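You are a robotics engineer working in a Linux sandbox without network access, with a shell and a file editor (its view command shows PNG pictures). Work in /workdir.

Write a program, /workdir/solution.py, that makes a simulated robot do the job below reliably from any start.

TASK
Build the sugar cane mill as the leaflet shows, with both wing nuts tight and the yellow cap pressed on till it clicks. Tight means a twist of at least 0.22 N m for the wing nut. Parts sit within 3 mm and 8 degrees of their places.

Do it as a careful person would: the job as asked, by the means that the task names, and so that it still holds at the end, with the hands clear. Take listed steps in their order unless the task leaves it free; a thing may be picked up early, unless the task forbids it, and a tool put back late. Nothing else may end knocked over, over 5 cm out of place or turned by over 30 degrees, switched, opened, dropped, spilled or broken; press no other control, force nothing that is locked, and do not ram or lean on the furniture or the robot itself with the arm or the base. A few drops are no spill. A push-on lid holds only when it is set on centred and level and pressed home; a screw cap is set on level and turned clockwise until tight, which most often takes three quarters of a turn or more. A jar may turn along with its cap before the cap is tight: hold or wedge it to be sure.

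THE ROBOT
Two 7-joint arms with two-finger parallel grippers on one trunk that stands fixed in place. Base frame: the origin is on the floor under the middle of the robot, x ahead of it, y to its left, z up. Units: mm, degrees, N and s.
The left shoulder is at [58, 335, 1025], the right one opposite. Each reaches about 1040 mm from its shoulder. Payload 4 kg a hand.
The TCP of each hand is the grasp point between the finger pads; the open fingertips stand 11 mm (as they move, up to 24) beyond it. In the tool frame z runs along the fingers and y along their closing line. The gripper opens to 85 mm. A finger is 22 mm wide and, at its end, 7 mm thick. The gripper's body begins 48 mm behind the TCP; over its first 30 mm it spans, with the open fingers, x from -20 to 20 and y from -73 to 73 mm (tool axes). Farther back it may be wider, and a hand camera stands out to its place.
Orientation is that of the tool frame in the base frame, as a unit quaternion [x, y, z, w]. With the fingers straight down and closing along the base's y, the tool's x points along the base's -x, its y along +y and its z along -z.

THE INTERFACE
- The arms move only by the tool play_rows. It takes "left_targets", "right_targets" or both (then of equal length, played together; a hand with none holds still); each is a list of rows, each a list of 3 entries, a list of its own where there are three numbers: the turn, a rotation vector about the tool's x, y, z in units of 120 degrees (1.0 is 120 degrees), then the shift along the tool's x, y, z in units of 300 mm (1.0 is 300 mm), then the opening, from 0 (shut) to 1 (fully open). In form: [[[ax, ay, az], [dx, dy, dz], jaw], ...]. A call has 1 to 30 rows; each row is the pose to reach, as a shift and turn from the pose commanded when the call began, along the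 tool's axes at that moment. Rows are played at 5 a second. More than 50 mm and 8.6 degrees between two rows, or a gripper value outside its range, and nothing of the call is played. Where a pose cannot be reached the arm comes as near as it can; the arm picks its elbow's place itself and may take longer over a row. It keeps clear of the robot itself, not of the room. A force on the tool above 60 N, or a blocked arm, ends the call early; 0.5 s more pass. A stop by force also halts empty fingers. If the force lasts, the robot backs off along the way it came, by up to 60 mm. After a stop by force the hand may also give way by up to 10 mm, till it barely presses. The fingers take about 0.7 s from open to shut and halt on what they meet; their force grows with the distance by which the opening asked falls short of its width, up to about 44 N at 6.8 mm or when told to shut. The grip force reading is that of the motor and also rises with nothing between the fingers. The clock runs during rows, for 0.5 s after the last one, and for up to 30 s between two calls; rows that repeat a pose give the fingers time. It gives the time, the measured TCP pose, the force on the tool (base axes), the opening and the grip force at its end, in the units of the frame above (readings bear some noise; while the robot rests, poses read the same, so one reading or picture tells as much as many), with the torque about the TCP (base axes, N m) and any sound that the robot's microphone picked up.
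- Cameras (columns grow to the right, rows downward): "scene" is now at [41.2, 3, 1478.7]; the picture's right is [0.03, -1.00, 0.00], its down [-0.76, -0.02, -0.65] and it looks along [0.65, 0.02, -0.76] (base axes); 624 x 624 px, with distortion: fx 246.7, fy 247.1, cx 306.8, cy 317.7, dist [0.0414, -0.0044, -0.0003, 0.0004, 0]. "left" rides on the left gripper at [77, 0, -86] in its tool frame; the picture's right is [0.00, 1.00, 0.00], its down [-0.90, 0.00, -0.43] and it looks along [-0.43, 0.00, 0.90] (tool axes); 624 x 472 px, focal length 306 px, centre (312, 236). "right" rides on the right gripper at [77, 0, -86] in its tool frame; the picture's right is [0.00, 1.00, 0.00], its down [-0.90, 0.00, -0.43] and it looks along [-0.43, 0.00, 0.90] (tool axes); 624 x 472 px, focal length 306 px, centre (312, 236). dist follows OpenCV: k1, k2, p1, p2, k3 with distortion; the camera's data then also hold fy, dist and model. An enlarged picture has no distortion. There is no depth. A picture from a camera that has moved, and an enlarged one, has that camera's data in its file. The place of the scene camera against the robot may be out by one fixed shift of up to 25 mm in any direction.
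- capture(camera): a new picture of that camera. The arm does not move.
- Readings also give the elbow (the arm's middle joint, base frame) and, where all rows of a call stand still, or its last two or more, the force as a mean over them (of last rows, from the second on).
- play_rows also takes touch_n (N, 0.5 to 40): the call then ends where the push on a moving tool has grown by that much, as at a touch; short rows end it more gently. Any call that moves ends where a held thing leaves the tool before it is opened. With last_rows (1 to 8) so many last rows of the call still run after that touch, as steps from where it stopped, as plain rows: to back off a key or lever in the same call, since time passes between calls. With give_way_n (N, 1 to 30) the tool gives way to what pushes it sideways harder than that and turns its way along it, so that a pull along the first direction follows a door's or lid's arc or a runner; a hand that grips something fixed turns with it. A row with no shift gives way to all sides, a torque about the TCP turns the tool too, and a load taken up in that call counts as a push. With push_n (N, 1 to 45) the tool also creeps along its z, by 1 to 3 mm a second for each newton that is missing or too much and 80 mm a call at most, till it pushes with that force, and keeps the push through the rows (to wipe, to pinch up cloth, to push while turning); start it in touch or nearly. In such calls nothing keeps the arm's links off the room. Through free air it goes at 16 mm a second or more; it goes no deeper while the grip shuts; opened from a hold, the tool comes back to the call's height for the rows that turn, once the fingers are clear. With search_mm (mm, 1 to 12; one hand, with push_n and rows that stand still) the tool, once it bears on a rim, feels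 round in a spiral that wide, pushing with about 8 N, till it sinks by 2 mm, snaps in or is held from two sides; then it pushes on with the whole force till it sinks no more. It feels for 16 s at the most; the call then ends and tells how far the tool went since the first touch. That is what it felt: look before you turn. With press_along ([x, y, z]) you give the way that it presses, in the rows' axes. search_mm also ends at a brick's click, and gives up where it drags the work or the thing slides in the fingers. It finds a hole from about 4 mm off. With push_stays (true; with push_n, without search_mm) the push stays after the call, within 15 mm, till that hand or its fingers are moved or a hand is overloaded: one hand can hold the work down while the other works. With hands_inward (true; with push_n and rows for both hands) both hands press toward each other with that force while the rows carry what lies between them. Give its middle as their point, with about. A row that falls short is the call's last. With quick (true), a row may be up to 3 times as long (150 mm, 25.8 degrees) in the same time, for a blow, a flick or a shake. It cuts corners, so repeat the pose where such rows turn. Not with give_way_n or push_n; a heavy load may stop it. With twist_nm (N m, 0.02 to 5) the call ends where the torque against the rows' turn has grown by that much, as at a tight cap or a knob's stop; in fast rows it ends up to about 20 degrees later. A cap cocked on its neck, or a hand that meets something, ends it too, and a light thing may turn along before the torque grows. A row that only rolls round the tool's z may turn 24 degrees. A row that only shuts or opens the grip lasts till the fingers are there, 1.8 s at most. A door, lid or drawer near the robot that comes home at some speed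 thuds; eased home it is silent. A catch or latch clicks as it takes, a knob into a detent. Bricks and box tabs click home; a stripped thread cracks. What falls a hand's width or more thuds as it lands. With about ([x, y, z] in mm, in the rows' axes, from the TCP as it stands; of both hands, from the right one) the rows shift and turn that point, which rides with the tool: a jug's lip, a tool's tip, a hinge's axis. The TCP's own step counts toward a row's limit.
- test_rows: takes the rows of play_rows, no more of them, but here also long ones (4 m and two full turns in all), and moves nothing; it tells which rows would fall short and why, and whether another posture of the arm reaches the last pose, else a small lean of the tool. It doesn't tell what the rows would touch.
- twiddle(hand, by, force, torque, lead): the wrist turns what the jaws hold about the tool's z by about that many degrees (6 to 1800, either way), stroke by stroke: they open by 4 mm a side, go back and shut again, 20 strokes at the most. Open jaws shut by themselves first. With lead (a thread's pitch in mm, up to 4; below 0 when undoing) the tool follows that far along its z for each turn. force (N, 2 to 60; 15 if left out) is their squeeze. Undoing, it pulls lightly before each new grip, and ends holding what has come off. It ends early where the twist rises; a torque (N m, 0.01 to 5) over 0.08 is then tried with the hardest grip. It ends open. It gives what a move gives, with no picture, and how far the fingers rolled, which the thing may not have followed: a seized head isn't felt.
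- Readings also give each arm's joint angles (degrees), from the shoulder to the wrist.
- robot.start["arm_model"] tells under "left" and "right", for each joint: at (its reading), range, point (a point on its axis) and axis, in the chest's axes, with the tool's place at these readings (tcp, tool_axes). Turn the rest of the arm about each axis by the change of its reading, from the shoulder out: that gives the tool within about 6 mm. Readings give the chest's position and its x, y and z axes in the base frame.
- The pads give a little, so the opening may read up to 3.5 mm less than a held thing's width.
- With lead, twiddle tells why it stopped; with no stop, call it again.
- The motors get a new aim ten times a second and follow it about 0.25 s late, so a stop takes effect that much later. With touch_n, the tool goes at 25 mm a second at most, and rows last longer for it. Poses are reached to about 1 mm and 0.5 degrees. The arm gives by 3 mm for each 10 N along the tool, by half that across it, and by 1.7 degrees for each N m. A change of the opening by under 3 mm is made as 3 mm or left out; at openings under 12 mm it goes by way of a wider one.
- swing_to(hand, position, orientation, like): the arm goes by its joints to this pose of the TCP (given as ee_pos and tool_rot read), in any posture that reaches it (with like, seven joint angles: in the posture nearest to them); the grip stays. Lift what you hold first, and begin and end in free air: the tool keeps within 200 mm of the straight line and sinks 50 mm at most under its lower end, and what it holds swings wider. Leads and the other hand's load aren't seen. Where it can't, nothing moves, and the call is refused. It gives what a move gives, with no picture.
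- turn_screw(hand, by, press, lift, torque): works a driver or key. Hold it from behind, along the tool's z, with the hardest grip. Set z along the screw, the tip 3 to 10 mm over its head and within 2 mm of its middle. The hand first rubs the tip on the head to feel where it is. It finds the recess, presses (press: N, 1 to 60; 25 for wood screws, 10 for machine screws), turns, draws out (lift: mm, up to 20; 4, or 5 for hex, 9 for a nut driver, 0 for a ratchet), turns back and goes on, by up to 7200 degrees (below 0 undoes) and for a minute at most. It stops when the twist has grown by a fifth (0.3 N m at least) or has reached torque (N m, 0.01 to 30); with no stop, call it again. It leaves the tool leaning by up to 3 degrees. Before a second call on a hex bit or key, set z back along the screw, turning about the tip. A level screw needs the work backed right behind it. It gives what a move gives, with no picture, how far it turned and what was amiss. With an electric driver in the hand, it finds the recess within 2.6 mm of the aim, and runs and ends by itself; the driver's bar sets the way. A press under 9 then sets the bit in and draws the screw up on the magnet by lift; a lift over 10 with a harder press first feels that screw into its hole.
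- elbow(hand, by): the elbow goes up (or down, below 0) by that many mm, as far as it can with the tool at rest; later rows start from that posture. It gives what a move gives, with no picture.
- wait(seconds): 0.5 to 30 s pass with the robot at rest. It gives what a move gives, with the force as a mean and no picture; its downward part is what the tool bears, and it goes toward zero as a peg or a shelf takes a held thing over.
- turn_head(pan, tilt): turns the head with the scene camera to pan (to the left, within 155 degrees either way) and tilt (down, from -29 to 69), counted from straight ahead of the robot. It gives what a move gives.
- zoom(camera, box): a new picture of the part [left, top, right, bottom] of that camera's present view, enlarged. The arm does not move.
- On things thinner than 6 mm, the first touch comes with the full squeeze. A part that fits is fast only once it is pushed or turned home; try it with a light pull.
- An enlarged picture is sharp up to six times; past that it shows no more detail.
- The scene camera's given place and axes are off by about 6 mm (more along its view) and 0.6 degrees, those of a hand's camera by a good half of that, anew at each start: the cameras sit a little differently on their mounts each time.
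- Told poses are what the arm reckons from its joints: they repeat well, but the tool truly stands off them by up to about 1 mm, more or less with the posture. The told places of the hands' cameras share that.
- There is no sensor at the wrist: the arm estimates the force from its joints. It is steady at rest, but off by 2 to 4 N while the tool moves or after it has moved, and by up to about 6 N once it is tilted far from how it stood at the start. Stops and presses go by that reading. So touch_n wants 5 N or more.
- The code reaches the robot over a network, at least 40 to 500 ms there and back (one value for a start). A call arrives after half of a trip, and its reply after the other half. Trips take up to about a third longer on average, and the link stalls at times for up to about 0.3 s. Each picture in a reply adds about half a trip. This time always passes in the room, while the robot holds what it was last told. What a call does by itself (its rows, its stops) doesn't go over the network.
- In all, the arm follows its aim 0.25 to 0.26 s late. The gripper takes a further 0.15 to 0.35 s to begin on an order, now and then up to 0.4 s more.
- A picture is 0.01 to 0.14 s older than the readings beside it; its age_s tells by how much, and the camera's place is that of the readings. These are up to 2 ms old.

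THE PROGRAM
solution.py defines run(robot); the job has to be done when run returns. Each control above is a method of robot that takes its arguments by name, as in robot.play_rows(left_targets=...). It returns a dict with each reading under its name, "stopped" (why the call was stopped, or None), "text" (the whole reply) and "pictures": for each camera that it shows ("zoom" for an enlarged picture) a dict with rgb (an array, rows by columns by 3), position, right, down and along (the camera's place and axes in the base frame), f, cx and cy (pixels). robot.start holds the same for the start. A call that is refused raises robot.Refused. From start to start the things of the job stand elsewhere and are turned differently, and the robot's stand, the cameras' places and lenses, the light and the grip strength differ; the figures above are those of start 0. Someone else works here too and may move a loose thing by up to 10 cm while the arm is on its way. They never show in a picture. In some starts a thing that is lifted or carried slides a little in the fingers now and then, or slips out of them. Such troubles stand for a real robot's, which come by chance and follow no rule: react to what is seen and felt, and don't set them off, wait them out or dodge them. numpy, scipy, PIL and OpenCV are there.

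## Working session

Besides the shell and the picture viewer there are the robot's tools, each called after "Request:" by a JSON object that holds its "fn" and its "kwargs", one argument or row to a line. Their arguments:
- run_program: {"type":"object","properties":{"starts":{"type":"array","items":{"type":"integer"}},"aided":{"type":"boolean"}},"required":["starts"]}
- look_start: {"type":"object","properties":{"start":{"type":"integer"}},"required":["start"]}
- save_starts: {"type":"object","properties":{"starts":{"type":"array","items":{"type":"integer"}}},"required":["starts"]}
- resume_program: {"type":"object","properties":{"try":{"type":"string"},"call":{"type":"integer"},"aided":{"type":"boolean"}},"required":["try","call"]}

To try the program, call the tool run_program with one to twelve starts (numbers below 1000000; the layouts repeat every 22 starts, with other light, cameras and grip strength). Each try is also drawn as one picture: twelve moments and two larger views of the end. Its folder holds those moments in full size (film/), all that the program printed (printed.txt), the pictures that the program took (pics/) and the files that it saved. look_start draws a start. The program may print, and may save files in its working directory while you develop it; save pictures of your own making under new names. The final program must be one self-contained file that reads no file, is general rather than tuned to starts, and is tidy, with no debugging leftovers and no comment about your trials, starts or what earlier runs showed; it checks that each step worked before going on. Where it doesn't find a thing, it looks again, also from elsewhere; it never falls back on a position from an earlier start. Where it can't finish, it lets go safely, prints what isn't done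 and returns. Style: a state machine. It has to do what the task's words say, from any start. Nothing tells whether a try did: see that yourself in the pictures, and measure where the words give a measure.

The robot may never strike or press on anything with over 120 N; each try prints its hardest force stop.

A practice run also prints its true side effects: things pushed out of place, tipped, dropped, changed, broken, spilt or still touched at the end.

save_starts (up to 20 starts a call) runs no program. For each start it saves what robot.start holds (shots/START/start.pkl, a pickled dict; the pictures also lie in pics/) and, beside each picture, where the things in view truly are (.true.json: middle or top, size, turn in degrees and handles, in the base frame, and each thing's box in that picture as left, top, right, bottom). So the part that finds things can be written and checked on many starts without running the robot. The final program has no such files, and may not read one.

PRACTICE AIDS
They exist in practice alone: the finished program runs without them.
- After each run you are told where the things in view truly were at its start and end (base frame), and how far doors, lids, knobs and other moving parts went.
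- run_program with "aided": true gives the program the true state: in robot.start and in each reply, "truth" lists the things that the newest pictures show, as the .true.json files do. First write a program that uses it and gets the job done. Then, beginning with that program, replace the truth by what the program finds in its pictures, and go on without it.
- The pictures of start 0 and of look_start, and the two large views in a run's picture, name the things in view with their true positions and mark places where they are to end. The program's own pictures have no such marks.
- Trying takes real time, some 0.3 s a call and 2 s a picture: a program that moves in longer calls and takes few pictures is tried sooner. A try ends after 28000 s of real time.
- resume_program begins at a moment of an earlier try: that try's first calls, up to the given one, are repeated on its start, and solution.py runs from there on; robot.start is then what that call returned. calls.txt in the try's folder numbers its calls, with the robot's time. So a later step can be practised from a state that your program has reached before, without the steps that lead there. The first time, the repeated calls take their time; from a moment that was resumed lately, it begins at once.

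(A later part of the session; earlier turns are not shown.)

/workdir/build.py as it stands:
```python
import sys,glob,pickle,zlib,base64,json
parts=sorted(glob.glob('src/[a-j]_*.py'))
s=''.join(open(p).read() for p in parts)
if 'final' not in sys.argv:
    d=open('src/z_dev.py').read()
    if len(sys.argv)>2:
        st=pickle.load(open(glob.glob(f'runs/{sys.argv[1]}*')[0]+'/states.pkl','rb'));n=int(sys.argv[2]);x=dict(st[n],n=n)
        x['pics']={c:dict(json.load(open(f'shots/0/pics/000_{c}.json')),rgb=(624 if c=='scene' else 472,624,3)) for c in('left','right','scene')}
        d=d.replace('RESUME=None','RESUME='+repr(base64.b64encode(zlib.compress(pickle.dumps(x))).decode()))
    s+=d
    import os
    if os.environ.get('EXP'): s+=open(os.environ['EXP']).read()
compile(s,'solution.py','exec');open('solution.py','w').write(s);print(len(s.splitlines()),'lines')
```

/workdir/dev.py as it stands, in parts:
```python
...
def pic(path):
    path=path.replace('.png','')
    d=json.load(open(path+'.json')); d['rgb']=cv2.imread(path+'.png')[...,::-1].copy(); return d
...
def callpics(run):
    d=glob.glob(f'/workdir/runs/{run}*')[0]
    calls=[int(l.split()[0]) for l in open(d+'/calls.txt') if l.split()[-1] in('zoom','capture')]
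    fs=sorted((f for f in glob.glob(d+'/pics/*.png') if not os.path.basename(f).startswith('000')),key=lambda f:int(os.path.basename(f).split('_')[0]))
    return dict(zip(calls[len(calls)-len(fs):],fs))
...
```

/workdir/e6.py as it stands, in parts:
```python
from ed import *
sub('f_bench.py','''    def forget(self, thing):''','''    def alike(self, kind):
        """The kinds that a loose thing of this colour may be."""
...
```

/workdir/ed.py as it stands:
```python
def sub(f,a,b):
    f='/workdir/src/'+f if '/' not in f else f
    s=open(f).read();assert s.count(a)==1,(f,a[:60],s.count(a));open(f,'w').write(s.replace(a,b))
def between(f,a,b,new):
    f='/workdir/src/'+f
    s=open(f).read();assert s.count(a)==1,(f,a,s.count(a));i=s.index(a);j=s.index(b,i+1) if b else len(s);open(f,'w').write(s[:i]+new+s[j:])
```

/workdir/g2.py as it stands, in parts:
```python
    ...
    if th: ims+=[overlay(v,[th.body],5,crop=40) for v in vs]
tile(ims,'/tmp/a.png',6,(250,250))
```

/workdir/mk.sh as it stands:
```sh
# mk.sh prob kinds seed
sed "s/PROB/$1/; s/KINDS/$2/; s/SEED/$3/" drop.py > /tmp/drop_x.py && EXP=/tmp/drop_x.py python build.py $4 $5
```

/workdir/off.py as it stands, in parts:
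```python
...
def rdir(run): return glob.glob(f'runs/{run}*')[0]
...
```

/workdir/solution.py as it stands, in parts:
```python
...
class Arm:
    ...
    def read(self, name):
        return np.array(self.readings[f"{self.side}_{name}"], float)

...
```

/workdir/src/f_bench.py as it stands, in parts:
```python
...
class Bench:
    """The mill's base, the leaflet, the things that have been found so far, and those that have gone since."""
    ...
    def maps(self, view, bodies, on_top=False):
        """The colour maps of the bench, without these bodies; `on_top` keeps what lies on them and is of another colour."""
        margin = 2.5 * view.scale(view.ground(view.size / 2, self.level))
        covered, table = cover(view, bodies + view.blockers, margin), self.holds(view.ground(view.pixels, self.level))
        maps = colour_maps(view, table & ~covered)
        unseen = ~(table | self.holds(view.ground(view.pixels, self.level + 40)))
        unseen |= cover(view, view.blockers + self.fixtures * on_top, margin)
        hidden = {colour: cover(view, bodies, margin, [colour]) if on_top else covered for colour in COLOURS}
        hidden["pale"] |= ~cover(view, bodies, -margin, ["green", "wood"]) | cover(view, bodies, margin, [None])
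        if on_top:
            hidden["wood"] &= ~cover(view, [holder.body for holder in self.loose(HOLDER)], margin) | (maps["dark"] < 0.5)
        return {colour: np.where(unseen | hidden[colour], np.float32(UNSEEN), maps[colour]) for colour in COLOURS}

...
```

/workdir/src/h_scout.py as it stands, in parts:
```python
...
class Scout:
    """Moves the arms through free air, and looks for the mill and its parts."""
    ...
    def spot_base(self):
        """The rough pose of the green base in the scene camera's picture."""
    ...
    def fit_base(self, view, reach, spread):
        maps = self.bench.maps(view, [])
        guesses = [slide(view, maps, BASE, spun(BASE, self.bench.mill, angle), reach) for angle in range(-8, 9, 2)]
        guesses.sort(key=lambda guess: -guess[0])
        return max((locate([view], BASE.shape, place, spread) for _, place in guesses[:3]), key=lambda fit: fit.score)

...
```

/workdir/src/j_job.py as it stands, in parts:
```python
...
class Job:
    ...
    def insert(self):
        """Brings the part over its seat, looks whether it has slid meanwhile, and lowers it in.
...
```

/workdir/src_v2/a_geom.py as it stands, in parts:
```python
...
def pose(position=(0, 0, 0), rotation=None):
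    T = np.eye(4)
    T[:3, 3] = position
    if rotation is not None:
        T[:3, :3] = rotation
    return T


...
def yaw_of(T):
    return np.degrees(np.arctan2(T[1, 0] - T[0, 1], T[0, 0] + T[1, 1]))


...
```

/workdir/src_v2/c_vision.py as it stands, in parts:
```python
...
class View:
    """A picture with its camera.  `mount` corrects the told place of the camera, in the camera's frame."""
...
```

```bash
cd /workdir && sh mk.sh 0.45 '()' 1 && python -c "import ast;ast.parse(open('solution.py').read())"
```

```text
2524 lines
```

Request:
{"fn": "run_program", "kwargs": {
  "starts": [2,3],
  "aided": true
}}

```text
start 2: the program ran to its end; ended at 28 s after 9 calls; force stops 0; side effects: none; picture: runs/024_start2/film.png
truly, at the start (base frame, mm): brass bush middle [767.0, 142.0, 729.0], turned -108.0 degrees; short roller middle [808.0, 470.0, 782.0], turned 122.0 degrees; red gear wheel middle [642.0, -229.0, 731.0], turned -31.0 degrees; brass bush middle [794.0, -325.0, 729.0], turned 52.0 degrees; long drive roller middle [462.0, 440.0, 745.0], turned 89.0 degrees; red gear wheel middle [784.0, -188.0, 731.0], turned -139.0 degrees; brass bush middle [468.0, -50.0, 729.0], turned -21.0 degrees; short roller middle [735.0, 41.0, 782.0], turned -112.0 degrees; red gear wheel middle [512.0, -418.0, 731.0], turned 64.0 degrees; cane guide middle [589.0, 302.0, 759.0], turned 0.0 degrees; top beam middle [534.0, 56.0, 728.0], turned 89.0 degrees; mill crank middle [635.0, -412.0, 755.0], turned 147.0 degrees; wing nut middle [764.0, 268.0, 730.0], turned -102.0 degrees; wing nut middle [471.0, 220.0, 730.0], turned 111.0 degrees; yellow shaft cap middle [596.0, -307.0, 728.0], turned 11.0 degrees; wooden roller holder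 middle [590.0, 412.0, 731.0], turned -90.0 degrees
truly, at the end (base frame, mm): brass bush middle [767.0, 142.0, 729.0], turned -108.0 degrees; short roller middle [808.0, 470.0, 782.0], turned 122.0 degrees; red gear wheel middle [642.0, -229.0, 731.0], turned -31.0 degrees; brass bush middle [794.0, -325.0, 729.0], turned 52.0 degrees; long drive roller middle [462.0, 440.0, 745.0], turned 89.0 degrees; red gear wheel middle [784.0, -188.0, 731.0], turned -139.0 degrees; brass bush middle [468.0, -50.0, 729.0], turned -21.0 degrees; short roller middle [735.0, 41.0, 782.0], turned -112.0 degrees; red gear wheel middle [512.0, -418.0, 731.0], turned 64.0 degrees; cane guide middle [589.0, 302.0, 759.0], turned 0.0 degrees; top beam middle [534.0, 56.0, 728.0], turned 89.0 degrees; mill crank middle [635.0, -412.0, 755.0], turned 147.0 degrees; wing nut middle [764.0, 268.0, 730.0], turned -102.0 degrees; wing nut middle [471.0, 220.0, 730.0], turned 111.0 degrees; yellow shaft cap middle [596.0, -307.0, 728.0], turned 11.0 degrees; wooden roller holder middle [590.0, 412.0, 731.0], turned -90.0 degrees
setback 9 survey the scene camera does not show the base clearly
Not done: step 2, the bush is not mounted.
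Not done: step 2, the bush is not mounted.
Not done: step 2, the bush is not mounted.
Not done: step 3, the long roller is not mounted.
Not done: step 3, the short roller is not mounted.
Not done: step 3, the short roller is not mounted.
Not done: step 4, the cane guide is not mounted.
Not done: step 5, the top beam is not mounted.
Not done: step 6, the wing nut is not mounted.
Not done: step 6, the wing nut is not mounted.
Not done: step 7, the gear is not mounted.
Not done: step 7, the gear is not mounted.
Not done: step 7, the gear is not mounted.
Not done: step 8, the crank is not mounted.
Not done: step 9, the cap is not mounted.
Not done: the scene camera does not show the base clearly.
end: calls 9 time 26.2 real 19 cpu 4

start 3: the program ran to its end; ended at 21 s after 9 calls; force stops 0; side effects: none; picture: runs/024_start3/film.png
truly, at the start (base frame, mm): brass bush middle [765.0, 327.0, 729.0], turned -133.0 degrees; short roller middle [690.0, 267.0, 782.0], turned 160.0 degrees; red gear wheel middle [512.0, 1.0, 731.0], turned 38.0 degrees; brass bush middle [483.0, -248.0, 729.0], turned -123.0 degrees; long drive roller middle [659.0, 451.0, 796.0], turned 27.0 degrees; red gear wheel middle [710.0, -351.0, 731.0], turned -12.0 degrees; brass bush middle [511.0, -134.0, 729.0], turned 68.0 degrees; short roller middle [689.0, 358.0, 782.0], turned -61.0 degrees; red gear wheel middle [583.0, -392.0, 731.0], turned -17.0 degrees; cane guide middle [546.0, 203.0, 759.0], turned 3.0 degrees; top beam middle [777.0, 10.0, 728.0], turned -107.0 degrees; mill crank middle [584.0, -260.0, 755.0], turned 167.0 degrees; wing nut middle [501.0, 85.0, 730.0], turned -116.0 degrees; wing nut middle [517.0, 483.0, 730.0], turned -50.0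 degrees; yellow shaft cap middle [845.0, -316.0, 728.0], turned 22.0 degrees
truly, at the end (base frame, mm): brass bush middle [765.0, 327.0, 729.0], turned -133.0 degrees; short roller middle [690.0, 267.0, 782.0], turned 160.0 degrees; red gear wheel middle [512.0, 1.0, 731.0], turned 38.0 degrees; brass bush middle [483.0, -248.0, 729.0], turned -123.0 degrees; long drive roller middle [659.0, 451.0, 796.0], turned 27.0 degrees; red gear wheel middle [710.0, -351.0, 731.0], turned -12.0 degrees; brass bush middle [511.0, -134.0, 729.0], turned 68.0 degrees; short roller middle [689.0, 358.0, 782.0], turned -61.0 degrees; red gear wheel middle [583.0, -392.0, 731.0], turned -17.0 degrees; cane guide middle [546.0, 203.0, 759.0], turned 3.0 degrees; top beam middle [777.0, 10.0, 728.0], turned -107.0 degrees; mill crank middle [584.0, -260.0, 755.0], turned 167.0 degrees; wing nut middle [501.0, 85.0, 730.0], turned -116.0 degrees; wing nut middle [517.0, 483.0, 730.0], turned -50.0 degrees; yellow shaft cap middle [845.0, -316.0, 728.0], turned 22.0 degrees; pan support middle [590.0, 870.0, 742.0], turned -94.0 degrees
setback 9 survey the scene camera does not show the base clearly
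Not done: step 2, the bush is not mounted.
Not done: step 2, the bush is not mounted.
Not done: step 2, the bush is not mounted.
Not done: step 3, the long roller is not mounted.
Not done: step 3, the short roller is not mounted.
Not done: step 3, the short roller is not mounted.
Not done: step 4, the cane guide is not mounted.
Not done: step 5, the top beam is not mounted.
Not done: step 6, the wing nut is not mounted.
Not done: step 6, the wing nut is not mounted.
Not done: step 7, the gear is not mounted.
Not done: step 7, the gear is not mounted.
Not done: step 7, the gear is not mounted.
Not done: step 8, the crank is not mounted.
Not done: step 9, the cap is not mounted.
Not done: the scene camera does not show the base clearly.
end: calls 9 time 21.1 real 16 cpu 4
```

```bash
cd /workdir && cat > /tmp/t1.py <<'E'
import sys;sys.path.insert(0,'/workdir')
from off import *
run='024_start2'
cp=callpics(run)
class H: pass
sc=Scout.__new__(Scout);sc.head=H();
import glob
print(sorted(glob.glob(rdir(run)+'/pics/*.png')))
sc.head.frame=View(pic(sorted(glob.glob(rdir(run)+'/pics/*scene.png'))[0]))
m=sc.spot_base();print(m[:3,3],yaw_of(m))
b=sc.bench=Bench(m)
far=View(pic(cp[9]));far.blockers=[]
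f=sc.fit_base(far,40,[8,8,8,.6,.6,2]);print(f.score,f.pose[:3,3])
M=b.maps(far,[])
cv2.imwrite('/tmp/a.png',np.hstack([far.rgb[...,::-1],np.repeat(np.uint8(255*M['green'])[...,None],3,2)]))
E
python /tmp/t1.py; diff src_v2/d_colour.py src/d_colour.py | head -80; diff src_v2/c_vision.py src/c_vision.py; diff src_v2/b_models.py src/b_models.py
```

```text
['runs/024_start2/pics/000_left.png', 'runs/024_start2/pics/000_right.png', 'runs/024_start2/pics/000_scene.png', 'runs/024_start2/pics/004_zoom.png', 'runs/024_start2/pics/008_zoom.png', 'runs/024_start2/pics/010_scene.png', 'runs/024_start2/pics/011_zoom.png']
[616.67  35.79 760.  ] -0.572027374502364
0.2553722503126776 [676.01  83.17 769.15]
5c5
< COLOURS = ("green", "red", "black", "wood", "brass")
---
> COLOURS = ("green", "red", "black", "wood", "brass", "pale")
24a25,26
>     maps["pale"] = ramp(red, -1.0, -0.6) * (1 - np.max(list(maps.values()), 0))
>     maps["dark"] = ramp(-red, 0.15, 0.4)
28,31c30,32
< def paint(view, shape, place, canvas=None, origin=0):
<     """Draws a placed shape, each body with the number of its colour."""
<     canvas = np.zeros(view.size[::-1], np.uint8) if canvas is None else canvas
<     bodies = [(apply(place, solid.points), solid.colour) for solid in shape.solids]
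---
> def paint(view, shape, place, canvas, origin=0, colours=None):
>     """Draws a placed shape, or its bodies of some colours, each body with the number of its colour."""
>     bodies = [(apply(place, solid.points), solid.colour) for solid in shape.solids if not colours or solid.colour in colours]
43a45,52
> def cover(view, bodies, margin, colours=None):
>     """The pixels that these bodies cover, and those within `margin` pixels of them."""
>     canvas = np.zeros(view.size[::-1], np.uint8)
>     for shape, place in bodies:
>         paint(view, shape, place, canvas, colours=colours)
>     return widened(canvas, margin) if margin > 0 else ~widened(canvas == 0, -margin)
> 
> 
105a115,163
> 
> 
> def crossing(views, pixels):
>     """The point nearest to the rays of these pixels, one in each view, and how far the rays miss it."""
>     rays = [unit(view.ground(pixel, view.eye[2] - 100) - view.eye) for view, pixel in zip(views, pixels)]
>     across = [np.eye(3) - np.outer(ray, ray) for ray in rays]
>     point = np.linalg.solve(sum(across) + 1e-9 * np.eye(3), sum(flat @ view.eye for flat, view in zip(across, views)))
>     return point, max(np.linalg.norm(flat @ (point - view.eye)) for flat, view in zip(across, views))
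> 
> 
> def outline_matches(views, maps, kind, point):
>     """The poses in which the kind's coloured outline, round this point, fits two views best; it may lie in any way at all."""
>     def matched(place):
>         slid = [slide(view, colours, kind, place, 0.25 * kind.radius) for view, colours in zip(views, maps)]
>         centre, _ = crossing(views, [view.project(apply(there, kind.centre)) for view, (_, there) in zip(views, slid)])
>         return sum(score for score, _ in slid), pose(centre - apply(place, kind.centre)) @ place
> 
>     def improved(best, step=12.0):
>         while kind.radius * step > 250:
>             frame = pose(apply(best[1], kind.centre))
>             turned = (moved(best[1], frame, sign * step * axis) for axis in np.eye(6)[3:] for sign in (1, -1))
>             best, step = max(best, *map(matched, turned), key=lambda entry: entry[0]), 0.6 * step
>         return best
> 
>     turns = [turn("z", 137.5 * k) @ turn("y", np.degrees(np.arccos(1 - k / 40))) @ turn("z", spin)
>              for k in range(81) for spin in range(0, kind.outline or 1, 30)]
>     found = sorted((matched(pose(point - apply(turned, kind.centre)) @ turned) for turned in turns), key=lambda entry: -entry[0])
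>     return [(improved(entry) if kind.outline > 90 else entry)[1] for entry in found[:32]]
> 
> 
> def fit_freely(views, kind, guesses, others, reach=4.0):
>     """The best fit near any of these poses.  One that lies nearly as the kind rests on a level is taken to do so."""
>     def near(place, spread):
>         return locate(views, kind.shape, place, spread, place @ pose(kind.middle), others)
> 
>     points = kind.hull.points - kind.middle
>     swings = np.array([min(240 * reach / np.linalg.norm(np.delete(points, axis, 1), axis=1).max(), 16) for axis in range(3)])
>     swings[2] *= bool(kind.period)
>     fits = sorted((near(place, np.r_[reach, reach, reach, swings]) for place in guesses), key=lambda fit: -fit.evidence)
>     swings = np.r_[swings[:2] / 2, 45 if kind.period and not kind.outline else swings[2] / 2]
>     best = max((near(fit.pose, np.r_[2.5, 2.5, 2.5, swings]) for fit in fits[:4]), key=lambda fit: fit.evidence)
>     frame = pose(apply(best.pose, kind.middle))
>     spins = range(0, 360, kind.outline) if kind.outline else [-bearing(best.pose[2, :3]) + half for half in (0, 180)]
>     up = max((best.pose[:3, :3] @ (rest @ turn("z", spin))[2, :3] for rest in kind.rests for spin in spins), key=lambda up: up[2])
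>     if up[2] > 0.985:
>         level = moved(best.pose, frame, np.r_[0, 0, 0, np.degrees(np.cross(up, UP))])
>         level = locate(views, kind.shape, level, [2, 2, 2, 0, 0, 4], frame, others)
>         return level if level.score > best.score - 0.03 else best
>     return best
129c129
<     shape = Shape(1.5)
---
>     shape = Shape(1.5, "pale")
242c242,244
<         self.patch = 0.1 * sum(solid.volume for solid in shape.solids if solid.colour == colour) ** (2 / 3) + 60
---
>         coloured = [solid for solid in shape.solids if solid.colour == colour]
>         self.patch = 0.1 * sum(solid.volume for solid in coloured) ** (2 / 3) + 60
>         self.centre = np.average([solid.centre for solid in coloured], 0, [solid.volume for solid in coloured])
253c255
< GUIDE = Kind("cane guide", 1, guide_shape(), None, 180)
---
> GUIDE = Kind("cane guide", 1, guide_shape(), "pale", 180)
```

View /tmp/a.png

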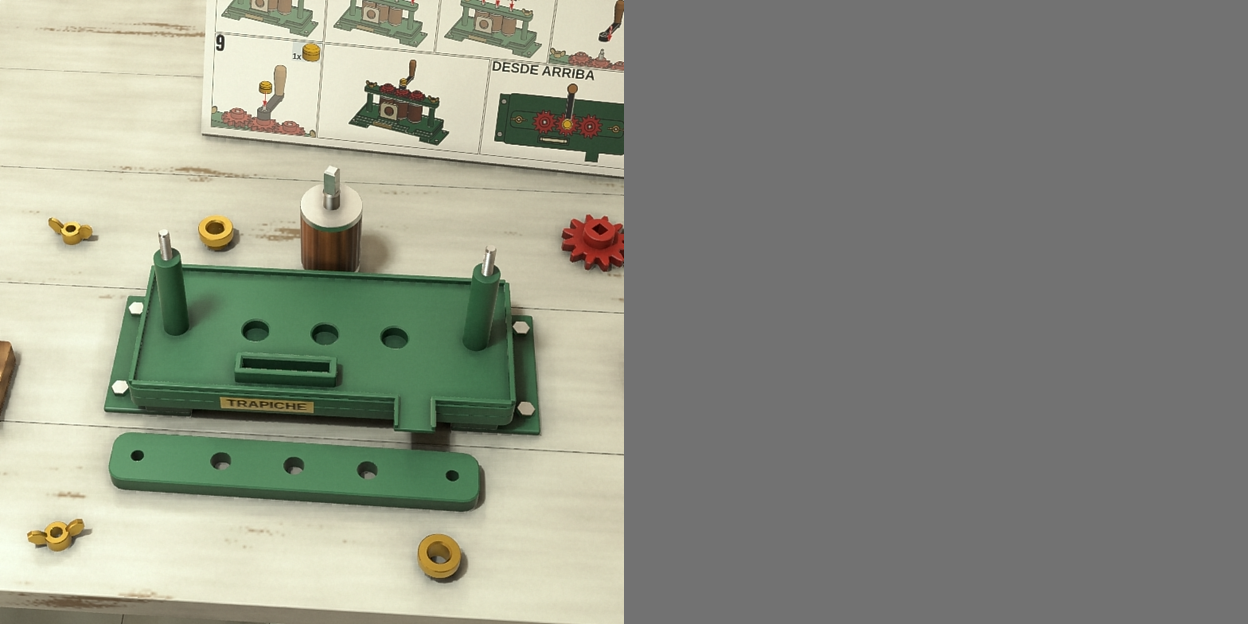

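```bash
cd /workdir && python - <<'E'
from ed import sub
sub('f_bench.py',"if on_top else covered for colour","if on_top else covered.copy() for colour")
E
python /tmp/t1.py | tail -1; sh mk.sh 0.45 '()' 1
```

```text
0.8020140812628272 [614.46  34.31 758.21]
2524 lines
```

Request:
{"fn": "run_program", "kwargs": {
  "starts": [2,3,6,11,12,13],
  "aided": true
}}

```text
start 2: the program ran to its end; ended at 971 s after 273 calls; force stops 0; side effects: trapiche roller1 on the floor; picture: runs/025_start2/film.png
truly, at the start (base frame, mm): brass bush middle [767.0, 142.0, 729.0], turned -108.0 degrees; short roller middle [808.0, 470.0, 782.0], turned 122.0 degrees; red gear wheel middle [642.0, -229.0, 731.0], turned -31.0 degrees; brass bush middle [794.0, -325.0, 729.0], turned 52.0 degrees; long drive roller middle [462.0, 440.0, 745.0], turned 89.0 degrees; red gear wheel middle [784.0, -188.0, 731.0], turned -139.0 degrees; brass bush middle [468.0, -50.0, 729.0], turned -21.0 degrees; short roller middle [735.0, 41.0, 782.0], turned -112.0 degrees; red gear wheel middle [512.0, -418.0, 731.0], turned 64.0 degrees; cane guide middle [589.0, 302.0, 759.0], turned 0.0 degrees; top beam middle [534.0, 56.0, 728.0], turned 89.0 degrees; mill crank middle [635.0, -412.0, 755.0], turned 147.0 degrees; wing nut middle [764.0, 268.0, 730.0], turned -102.0 degrees; wing nut middle [471.0, 220.0, 730.0], turned 111.0 degrees; yellow shaft cap middle [596.0, -307.0, 728.0], turned 11.0 degrees; wooden roller holder middle [590.0, 412.0, 731.0], turned -90.0 degrees
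truly, at the end (base frame, mm): short roller middle [640.0, -14.0, 815.0], turned 106.0 degrees; red gear wheel middle [642.0, -229.0, 731.0], turned -31.0 degrees; long drive roller middle [365.0, 39.0, 25.0], turned -89.0 degrees; red gear wheel middle [784.0, -188.0, 731.0], turned -139.0 degrees; brass bush middle [640.0, 40.0, 760.0], turned 171.0 degrees; short roller middle [641.0, 93.0, 815.0], turned -74.0 degrees; red gear wheel middle [512.0, -418.0, 731.0], turned 64.0 degrees; cane guide middle [589.0, 302.0, 759.0], turned 0.0 degrees; top beam middle [534.0, 57.0, 728.0], turned 89.0 degrees; mill crank middle [635.0, -412.0, 755.0], turned 147.0 degrees; wing nut middle [764.0, 268.0, 730.0], turned -102.0 degrees; wing nut middle [471.0, 220.0, 730.0], turned 111.0 degrees; yellow shaft cap middle [596.0, -307.0, 728.0], turned 11.0 degrees; wooden roller holder middle [588.0, 413.0, 731.0], turned -90.0 degrees
setback 28 carry the held thing left the tool (TEST)
setback 86 insert the held thing left the tool (TEST)
setback 190 check the long roller does not sit in its place
setback 235 carry the held thing left the tool (TEST)
setback 264 choose no long roller was found where a hand can take it
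Traceback (most recent call last):
  File "solution.py", line 2169, in recover
    self.scout.look_for(thing)
    ~~~~~~~~~~~~~~~~~~~^^^^^^^
  File "solution.py", line 1909, in look_for
    bench.sweep(views, lost)
    ~~~~~~~~~~~^^^^^^^^^^^^^
  File "solution.py", line 1460, in sweep
    return self.admit([(kind, fit_freely(views, kind, guesses, others, 8.0))])
                              ~~~~~~~~~~^^^^^^^^^^^^^^^^^^^^^^^^^^^^^^^^^^^
  File "solution.py", line 903, in fit_freely
    best = max((near(fit.pose, np.r_[2.5, 2.5, 2.5, swings]) for fit in fits[:4]), key=lambda fit: fit.evidence)
ValueError: max() iterable argument is empty
end: calls 273 time 970.3 real 2150 cpu 984

start 3: the program ran to its end; ended at 935 s after 365 calls; force stops 0; side effects: none; picture: runs/025_start3/film.png
truly, at the start (base frame, mm): brass bush middle [765.0, 327.0, 729.0], turned -133.0 degrees; short roller middle [690.0, 267.0, 782.0], turned 160.0 degrees; red gear wheel middle [512.0, 1.0, 731.0], turned 38.0 degrees; brass bush middle [483.0, -248.0, 729.0], turned -123.0 degrees; long drive roller middle [659.0, 451.0, 796.0], turned 27.0 degrees; red gear wheel middle [710.0, -351.0, 731.0], turned -12.0 degrees; brass bush middle [511.0, -134.0, 729.0], turned 68.0 degrees; short roller middle [689.0, 358.0, 782.0], turned -61.0 degrees; red gear wheel middle [583.0, -392.0, 731.0], turned -17.0 degrees; cane guide middle [546.0, 203.0, 759.0], turned 3.0 degrees; top beam middle [777.0, 10.0, 728.0], turned -107.0 degrees; mill crank middle [584.0, -260.0, 755.0], turned 167.0 degrees; wing nut middle [501.0, 85.0, 730.0], turned -116.0 degrees; wing nut middle [517.0, 483.0, 730.0], turned -50.0 degrees; yellow shaft cap middle [845.0, -316.0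, 728.0], turned 22.0 degrees
truly, at the end (base frame, mm): short roller middle [640.0, 43.0, 815.0], turned -163.0 degrees; red gear wheel middle [512.0, 1.0, 731.0], turned 38.0 degrees; long drive roller middle [640.0, -11.0, 829.0], turned 1.0 degrees; red gear wheel middle [710.0, -351.0, 731.0], turned -12.0 degrees; short roller middle [640.0, -65.0, 816.0], turned -74.0 degrees; red gear wheel middle [583.0, -392.0, 731.0], turned -17.0 degrees; cane guide middle [598.0, 16.0, 795.0], turned 90.0 degrees; top beam middle [640.0, -11.0, 848.0], turned -90.0 degrees; mill crank middle [584.0, -260.0, 755.0], turned 167.0 degrees; wing nut middle [640.0, 106.0, 866.0], turned -66.0 degrees; wing nut middle [500.0, 119.0, 729.0], turned 125.0 degrees; yellow shaft cap middle [845.0, -316.0, 728.0], turned 22.0 degrees; pan support middle [590.0, 870.0, 742.0], turned -94.0 degrees
setback 31 insert the held thing left the tool (TEST)
setback 76 carry the held thing left the tool (TEST)
setback 268 carry the held thing left the tool (TEST)
setback 354 choose no wing nut was found where a hand can take it
setback 357 choose no wing nut was found where a hand can take it
setback 360 choose no wing nut was found where a hand can take it
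setback 363 choose no wing nut was found where a hand can take it
Not done: step 6, the wing nut is not mounted.
Not done: step 7, the gear is not mounted.
Not done: step 7, the gear is not mounted.
Not done: step 7, the gear is not mounted.
Not done: step 8, the crank is not mounted.
Not done: step 9, the cap is not mounted.
Not done: no wing nut was found where a hand can take it.
end: calls 365 time 934.9 real 1748 cpu 545

start 6: the program ran to its end; ended at 3668 s after 768 calls; force stops 0; side effects: trapiche roller1 on the floor; picture: runs/025_start6/film.png
truly, at the start (base frame, mm): brass bush middle [713.0, 136.0, 729.0], turned 139.0 degrees; short roller middle [710.0, -75.0, 782.0], turned 10.0 degrees; red gear wheel middle [605.0, -628.0, 731.0], turned 160.0 degrees; brass bush middle [560.0, -209.0, 729.0], turned 110.0 degrees; long drive roller middle [482.0, 207.0, 796.0], turned -87.0 degrees; red gear wheel middle [732.0, -765.0, 731.0], turned 67.0 degrees; brass bush middle [578.0, -472.0, 729.0], turned 51.0 degrees; short roller middle [553.0, -64.0, 782.0], turned -4.0 degrees; red gear wheel middle [507.0, -558.0, 731.0], turned -111.0 degrees; cane guide middle [583.0, 7.0, 759.0], turned -10.0 degrees; top beam middle [478.0, -344.0, 728.0], turned -93.0 degrees; mill crank middle [719.0, -332.0, 755.0], turned -52.0 degrees; wing nut middle [779.0, -54.0, 730.0], turned 41.0 degrees; wing nut middle [741.0, -194.0, 730.0], turned -42.0 degrees; wooden roller holder middle [601.0, 116.0, 731.0], turned -100.0 degrees
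truly, at the end (base frame, mm): short roller middle [640.0, -314.0, 815.0], turned 15.0 degrees; red gear wheel middle [605.0, -628.0, 731.0], turned 160.0 degrees; brass bush middle [640.0, -260.0, 760.0], turned 109.0 degrees; long drive roller middle [519.0, -65.0, 25.0], turned -127.0 degrees; red gear wheel middle [732.0, -765.0, 731.0], turned 67.0 degrees; short roller middle [640.0, -207.0, 815.0], turned -165.0 degrees; red gear wheel middle [507.0, -558.0, 731.0], turned -111.0 degrees; cane guide middle [583.0, 7.0, 759.0], turned -10.0 degrees; top beam middle [469.0, -344.0, 728.0], turned -87.0 degrees; mill crank middle [719.0, -332.0, 755.0], turned -52.0 degrees; wing nut middle [779.0, -54.0, 730.0], turned 41.0 degrees; wing nut middle [741.0, -194.0, 730.0], turned -42.0 degrees; yellow shaft cap middle [868.0, -605.0, 728.0], turned 71.0 degrees; pan support middle [590.0, 620.0, 742.0], turned -94.0 degrees
setback 59 carry the held thing left the tool (TEST)
setback 71 grasp the fingers did not get hold of the bush
setback 108 grasp the fingers did not get hold of the bush
setback 116 grasp the fingers did not get hold of the bush
setback 194 carry the held thing left the tool (TEST)
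setback 236 carry the held thing left the tool (TEST)
setback 269 carry the held thing left the tool (TEST)
setback 392 choose no long roller was found where a hand can take it
setback 643 choose no long roller was found where a hand can take it
setback 766 choose no long roller was found where a hand can take it
Not done: step 3, the long roller is not mounted.
Not done: step 4, the cane guide is not mounted.
Not done: step 5, the top beam is not mounted.
Not done: step 6, the wing nut is not mounted.
Not done: step 6, the wing nut is not mounted.
Not done: step 7, the gear is not mounted.
Not done: step 7, the gear is not mounted.
Not done: step 7, the gear is not mounted.
Not done: step 8, the crank is not mounted.
Not done: step 9, the cap is not mounted.
Not done: no long roller was found where a hand can take it.
end: calls 768 time 3668.3 real 6789 cpu 4210

start 11: the program ran to its end; ended at 483 s after 199 calls; force stops 0; side effects: none; picture: runs/025_start11/film.png
truly, at the start (base frame, mm): brass bush middle [574.0, 447.0, 729.0], turned -156.0 degrees; short roller middle [658.0, 125.0, 782.0], turned 148.0 degrees; red gear wheel middle [755.0, -246.0, 731.0], turned -158.0 degrees; brass bush middle [629.0, -280.0, 729.0], turned -4.0 degrees; long drive roller middle [713.0, 312.0, 796.0], turned -61.0 degrees; red gear wheel middle [707.0, -482.0, 731.0], turned 52.0 degrees; brass bush middle [669.0, -401.0, 729.0], turned -136.0 degrees; short roller middle [798.0, 187.0, 782.0], turned 144.0 degrees; red gear wheel middle [487.0, -447.0, 731.0], turned 116.0 degrees; cane guide middle [551.0, 144.0, 759.0], turned 2.0 degrees; top beam middle [517.0, -86.0, 728.0], turned -109.0 degrees; mill crank middle [517.0,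 -322.0, 755.0], turned 30.0 degrees; wing nut middle [456.0, 139.0, 730.0], turned -175.0 degrees; wing nut middle [814.0, 370.0, 730.0], turned -173.0 degrees; yellow shaft cap middle [573.0, -491.0, 728.0], turned -22.0 degrees; wooden roller holder middle [547.0, 254.0, 731.0], turned -88.0 degrees
truly, at the end (base frame, mm): brass bush middle [640.0, -114.0, 760.0], turned -163.0 degrees; short roller middle [641.0, -7.0, 815.0], turned 104.0 degrees; red gear wheel middle [755.0, -246.0, 731.0], turned -158.0 degrees; long drive roller middle [641.0, -61.0, 829.0], turned -89.0 degrees; red gear wheel middle [707.0, -482.0, 731.0], turned 52.0 degrees; short roller middle [853.0, 32.0, 745.0], turned 179.0 degrees; red gear wheel middle [487.0, -447.0, 731.0], turned 116.0 degrees; cane guide middle [551.0, 144.0, 759.0], turned 2.0 degrees; top beam middle [517.0, -86.0, 728.0], turned -109.0 degrees; mill crank middle [517.0, -322.0, 755.0], turned 30.0 degrees; wing nut middle [456.0, 139.0, 730.0], turned -175.0 degrees; wing nut middle [814.0, 370.0, 730.0], turned -173.0 degrees; yellow shaft cap middle [573.0, -491.0, 728.0], turned -22.0 degrees; pan support middle [590.0, 820.0, 742.0], turned -94.0 degrees
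setback 77 carry the held thing left the tool (TEST)
setback 148 carry the held thing left the tool (TEST)
setback 188 choose no short roller was found where a hand can take it
setback 191 choose no short roller was found where a hand can take it
setback 194 choose no short roller was found where a hand can take it
setback 197 choose no short roller was found where a hand can take it
Not done: step 3, the short roller is not mounted.
Not done: step 4, the cane guide is not mounted.
Not done: step 5, the top beam is not mounted.
Not done: step 6, the wing nut is not mounted.
Not done: step 6, the wing nut is not mounted.
Not done: step 7, the gear is not mounted.
Not done: step 7, the gear is not mounted.
Not done: step 7, the gear is not mounted.
Not done: step 8, the crank is not mounted.
Not done: step 9, the cap is not mounted.
Not done: no short roller was found where a hand can take it.
end: calls 199 time 483.3 real 883 cpu 276

start 12: the program ran to its end; ended at 1320 s after 498 calls; force stops 0; side effects: none; picture: runs/025_start12/film.png
truly, at the start (base frame, mm): brass bush middle [550.0, 586.0, 729.0], turned 59.0 degrees; short roller middle [725.0, 414.0, 782.0], turned -62.0 degrees; red gear wheel middle [750.0, -65.0, 731.0], turned -90.0 degrees; brass bush middle [767.0, 53.0, 729.0], turned -12.0 degrees; long drive roller middle [682.0, 288.0, 796.0], turned -104.0 degrees; red gear wheel middle [718.0, -273.0, 731.0], turned -63.0 degrees; brass bush middle [757.0, -128.0, 729.0], turned -6.0 degrees; short roller middle [737.0, 532.0, 782.0], turned -153.0 degrees; red gear wheel middle [568.0, -333.0, 731.0], turned 164.0 degrees; cane guide middle [563.0, 268.0, 759.0], turned 1.0 degrees; top beam middle [511.0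, 45.0, 728.0], turned -84.0 degrees; mill crank middle [598.0, -193.0, 755.0], turned -160.0 degrees; wing nut middle [477.0, 311.0, 730.0], turned -118.0 degrees; wing nut middle [728.0, 121.0, 730.0], turned -39.0 degrees; yellow shaft cap middle [778.0, -172.0, 728.0], turned 177.0 degrees; wooden roller holder middle [561.0, 378.0, 731.0], turned -89.0 degrees
truly, at the end (base frame, mm): short roller middle [640.0, -14.0, 815.0], turned -75.0 degrees; long drive roller middle [640.0, 41.0, 829.0], turned -89.0 degrees; red gear wheel middle [718.0, -273.0, 731.0], turned -63.0 degrees; short roller middle [640.0, 94.0, 815.0], turned -165.0 degrees; red gear wheel middle [568.0, -333.0, 731.0], turned 164.0 degrees; cane guide middle [597.0, 68.0, 795.0], turned 90.0 degrees; top beam middle [640.0, 41.0, 848.0], turned -90.0 degrees; mill crank middle [598.0, -193.0, 755.0], turned -160.0 degrees; wing nut middle [498.0, 290.0, 729.0], turned -127.0 degrees; wing nut middle [640.0, 156.0, 866.0], turned -162.0 degrees; yellow shaft cap middle [778.0, -172.0, 728.0], turned 177.0 degrees; wooden roller holder middle [561.0, 379.0, 731.0], turned -89.0 degrees
setback 53 insert the held thing left the tool (TEST)
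setback 125 carry stopped in row 10 (left hand): the held thing left the tool; the commanded pose is now the measured one
setback 228 carry the held thing left the tool (TEST)
setback 304 carry the held thing left the tool (TEST)
setback 366 carry the held thing left the tool (TEST)
setback 396 carry the held thing left the tool (TEST)
setback 487 choose no wing nut was found where a hand can take it
setback 490 choose no wing nut was found where a hand can take it
setback 493 choose no wing nut was found where a hand can take it
setback 496 choose no wing nut was found where a hand can take it
Not done: step 6, the wing nut is not mounted.
Not done: step 7, the gear is not mounted.
Not done: step 7, the gear is not mounted.
Not done: step 7, the gear is not mounted.
Not done: step 8, the crank is not mounted.
Not done: step 9, the cap is not mounted.
Not done: no wing nut was found where a hand can take it.
end: calls 498 time 1320.4 real 2485 cpu 926

start 13: the program ran to its end; ended at 255 s after 98 calls; force stops 0; side effects: none; picture: runs/025_start13/film.png
truly, at the start (base frame, mm): brass bush middle [663.0, 367.0, 729.0], turned -93.0 degrees; short roller middle [669.0, 306.0, 782.0], turned -91.0 degrees; red gear wheel middle [698.0, -249.0, 731.0], turned -110.0 degrees; brass bush middle [816.0, 172.0, 729.0], turned 0.0 degrees; long drive roller middle [478.0, 518.0, 796.0], turned -105.0 degrees; red gear wheel middle [784.0, 17.0, 731.0], turned -148.0 degrees; brass bush middle [737.0, -178.0, 729.0], turned 86.0 degrees; short roller middle [733.0, 571.0, 782.0], turned -92.0 degrees; red gear wheel middle [705.0, -358.0, 731.0], turned -131.0 degrees; cane guide middle [579.0, 247.0, 759.0], turned 5.0 degrees; top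 beam middle [491.0, -15.0, 728.0], turned -94.0 degrees; mill crank middle [522.0, -217.0, 755.0], turned -140.0 degrees; wing nut middle [760.0, 122.0, 730.0], turned -100.0 degrees; wing nut middle [853.0, 276.0, 730.0], turned 120.0 degrees; yellow shaft cap middle [546.0, -308.0, 728.0], turned -32.0 degrees; wooden roller holder middle [569.0, 357.0, 731.0], turned -85.0 degrees
truly, at the end (base frame, mm): 
setback 86 carry the held thing left the tool (TEST)
setback 90 choose no bush was found where a hand can take it
setback 93 choose no bush was found where a hand can take it
setback 96 choose no bush was found where a hand can take it
Not done: step 2, the bush is not mounted.
Not done: step 3, the long roller is not mounted.
Not done: step 3, the short roller is not mounted.
Not done: step 3, the short roller is not mounted.
Not done: step 4, the cane guide is not mounted.
Not done: step 5, the top beam is not mounted.
Not done: step 6, the wing nut is not mounted.
Not done: step 6, the wing nut is not mounted.
Not done: step 7, the gear is not mounted.
Not done: step 7, the gear is not mounted.
Not done: step 7, the gear is not mounted.
Not done: step 8, the crank is not mounted.
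Not done: step 9, the cap is not mounted.
Not done: no bush was found where a hand can take it.
end: calls 98 time 254.7 real 365 cpu 76
```

```bash
cd /workdir; cat sl.py; python sl.py 0 | cut -c1-200 | tail -70
```

```text
import glob,re,sys
import numpy as np
for d in sorted(glob.glob('runs/0*')):
    if d[5:8]<sys.argv[1]: continue
    try: L=open(d+'/log.txt').read().splitlines()
    except: continue
    n=0;st='';out=[];t0=0
    for i,l in enumerate(L):
        m=re.match(r' *(\d+) +([\d.]+) ([A-Z_]+)(.*)',l)
        if m:
            st=m.group(3)
            if st=='GRASP': n+=1;name=m.group(4).strip();t0=None
            continue
        if st=='GRASP' and 'fit' in l: t0=float(l.split()[1])
        if 'setback' in l and 'left the tool' in l: out.append(f'#{n} {name} OUT {st} {float(l.split()[1])-(t0 or 0):.0f}s')
        if st in('CARRY','INSERT','SET_DOWN') and re.search(r'fit (?!site)',l) and not(i+1<len(L) and re.search(r'fit (?!site)',L[i+1])):
            v=np.array(re.findall(r'\[([-\d. ]+)\]',l)[0].split(),float)
            if v[2]<-1.6: out.append(f'#{n} {name} {v[2]:.1f}')
    print(d[5:],n,'|',', '.join(out))
009_start3 14 | #12 top beam OUT CARRY 480s
010_start3 2 | #1 wing nut OUT SCREW 625s
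011_start3 1 | 
012_start3 1 | 
013_start3 1 | #1 wing nut OUT RAMP 779s
014_start3 0 | 
015_start3 1 | 
016_start3 0 | 
017_start3 15 | #9 cap -4.8, #14 cap -5.3, #15 cap -4.4
019_start3 0 | 
020_start0 21 | #4 short roller -1.9
020_start1 8 | #7 cane guide -2.7
020_start2 5 | #5 short roller -1.7
020_start4 17 | #17 cap -2.9
020_start5 2 | 
020_start7 27 | #13 cane guide -1.8, #24 crank OUT CARRY 1344s
020_start8 14 | #6 long roller -2.5, #11 long roller -1.9, #14 long roller -1.7
020_start9 8 | #5 long roller -2.0, #6 long roller -2.6, #7 short roller -2.1, #8 cane guide -2.0
021_start2 5 | 
021_start8 16 | #8 top beam -2.2
022_start10 17 | 
022_start11 2 | #2 bush OUT CARRY 4s
022_start14 2 | #2 bush OUT INSERT 13s
022_start16 15 | 
022_start2 4 | 
022_start3 7 | #5 long roller OUT CARRY 3s
022_start5 17 | #3 bush -2.6, #10 wing nut -2.8
022_start6 1 | #1 bush OUT INSERT 9s
023_start11 0 | 
023_start12 0 | 
023_start13 0 | 
023_start14 0 | 
023_start15 0 | 
023_start17 0 | 
023_start18 0 | 
023_start2 0 | 
023_start3 0 | 
023_start6 0 | 
024_start2 0 | 
024_start3 0 | 
025_start11 7 | #3 bush OUT CARRY 4s, #5 short roller OUT CARRY 3s, #6 long roller -3.2
025_start12 20 | #2 bush OUT INSERT 7s, #5 bush OUT CARRY 3s, #10 short roller OUT CARRY 3s, #14 cane guide OUT CARRY 3s, #17 top beam OUT CARRY 4s, #19 wing nut OUT CARRY 2s
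025_start13 3 | #3 bush OUT CARRY 6s
025_start2 9 | #1 bush OUT CARRY 6s, #3 bush OUT INSERT 12s, #9 long roller OUT CARRY 7s
025_start3 13 | #1 bush OUT INSERT 6s, #3 bush OUT CARRY 5s, #7 short roller -2.2, #12 wing nut OUT CARRY 5s
025_start6 13 | #2 bush OUT CARRY 4s, #4 bush -2.2, #9 short roller OUT CARRY 5s, #11 short roller OUT CARRY 3s, #13 long roller OUT CARRY 6s
```

```bash
cd /workdir && cat lg.py; python lg.py 025_start13 80 98 | cut -c1-190
```

```text
import sys,glob,re
# lg.py run from to [all]
f=glob.glob(f'runs/{sys.argv[1]}*')[0]+'/log.txt';a,b=int(sys.argv[2]),int(sys.argv[3]);full=len(sys.argv)>4;ins=False
for l in open(f):
    try: n=int(l[:4])
    except: print(l.rstrip());continue
    if 'inspect' in l: ins=1;continue
    if ins and 'fit' in l:
        ins+=1
        if ins>(4 if full else 2): continue
    else: ins=False
    if not a<=n<=b or re.search(r'scan $|CHOOSE|TAKE_AIM|missing \[\]|RELEASE|CHECK|  lower|APPROACH|CARRY',l): continue
    if not full and re.search(r' [lr] (play_|elbow)',l) and not re.search('stopped|click|thud|crack|push_n',l): continue
    if 'J' not in sys.argv: l=l.split('| J')[0]
    l=re.sub(r'np.float64\(([-\d.]+)\)',r'\1',l);l=re.sub(r'stopped in row (\d+) \(\w+ hand\): the (\w+) on.*?(?=\[|$)',r'STOP\1 \2 ',l);l=re.sub(r' +',' ',l).replace('[ ','[').replace("'",'')
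    print(l.rstrip()[:230])
 81 209.4 fit bush 0.81 450 [-0. -0. 0. 0. 0. -0.]
 81 209.4 plan bush [663.6 365.4 730.6] lean0 left w 30 tilt 10 roll 0 open 46 cost1.5 seat [0. 54. -10.] cpu0.3
 81 209.4 GRASP bush
 85 221.3 fit bush 0.91 471 [0.5 0.1 0. 0. 0. -0.2]
 86 227.1 setback the held thing left the tool (TEST)
 86 227.1 LOSE
 86 227.1 forget
 86 227.1 forgot bush [580.5 195.3 811.4]
 87 228.1 plan bush [580.5 195.3 811.4] lean0 left w 30 tilt 10 roll 0 open 46 cost1.5 seat [0. 54. -10.] cpu0.0
 87 228.1 RECOVER
 90 232.2 forget
 90 232.2 forgot bush [569.1 215.1 730.6]
 90 232.2 setback no bush was found where a hand can take it
 90 232.2 RECOVER
 93 239.5 forget
 93 239.5 forgot bush [569.1 214.6 730.6]
 93 239.5 setback no bush was found where a hand can take it
 93 239.5 RECOVER
 96 245.8 forget
 96 245.8 forgot bush [569.2 214.7 730.6]
 96 245.8 setback no bush was found where a hand can take it
 96 245.8 FINISH
```

```bash
cd /workdir && python - <<'E'
from dev import *
for r,c in (('025_start13',None),):
    cp=callpics(r);print([k for k in cp if k>86])
import cv2
ims=[]
for r,n in (('025_start13',90),('025_start3',354),('025_start12',487),('025_start11',188)):
    cp=callpics(r);k=max(k for k in cp if k<=n);ims.append(cv2.imread(cp[k]));print(r,k,ims[-1].shape)
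ims=[cv2.resize(i,(624,472)) for i in ims]
cv2.imwrite('/tmp/a.png',np.vstack([np.hstack(ims[:2]),np.hstack(ims[2:])]))
E
```

```text
[90, 93, 96]
025_start13 90 (472, 624, 3)
025_start3 354 (472, 624, 3)
025_start12 487 (472, 624, 3)
025_start11 188 (472, 624, 3)
```

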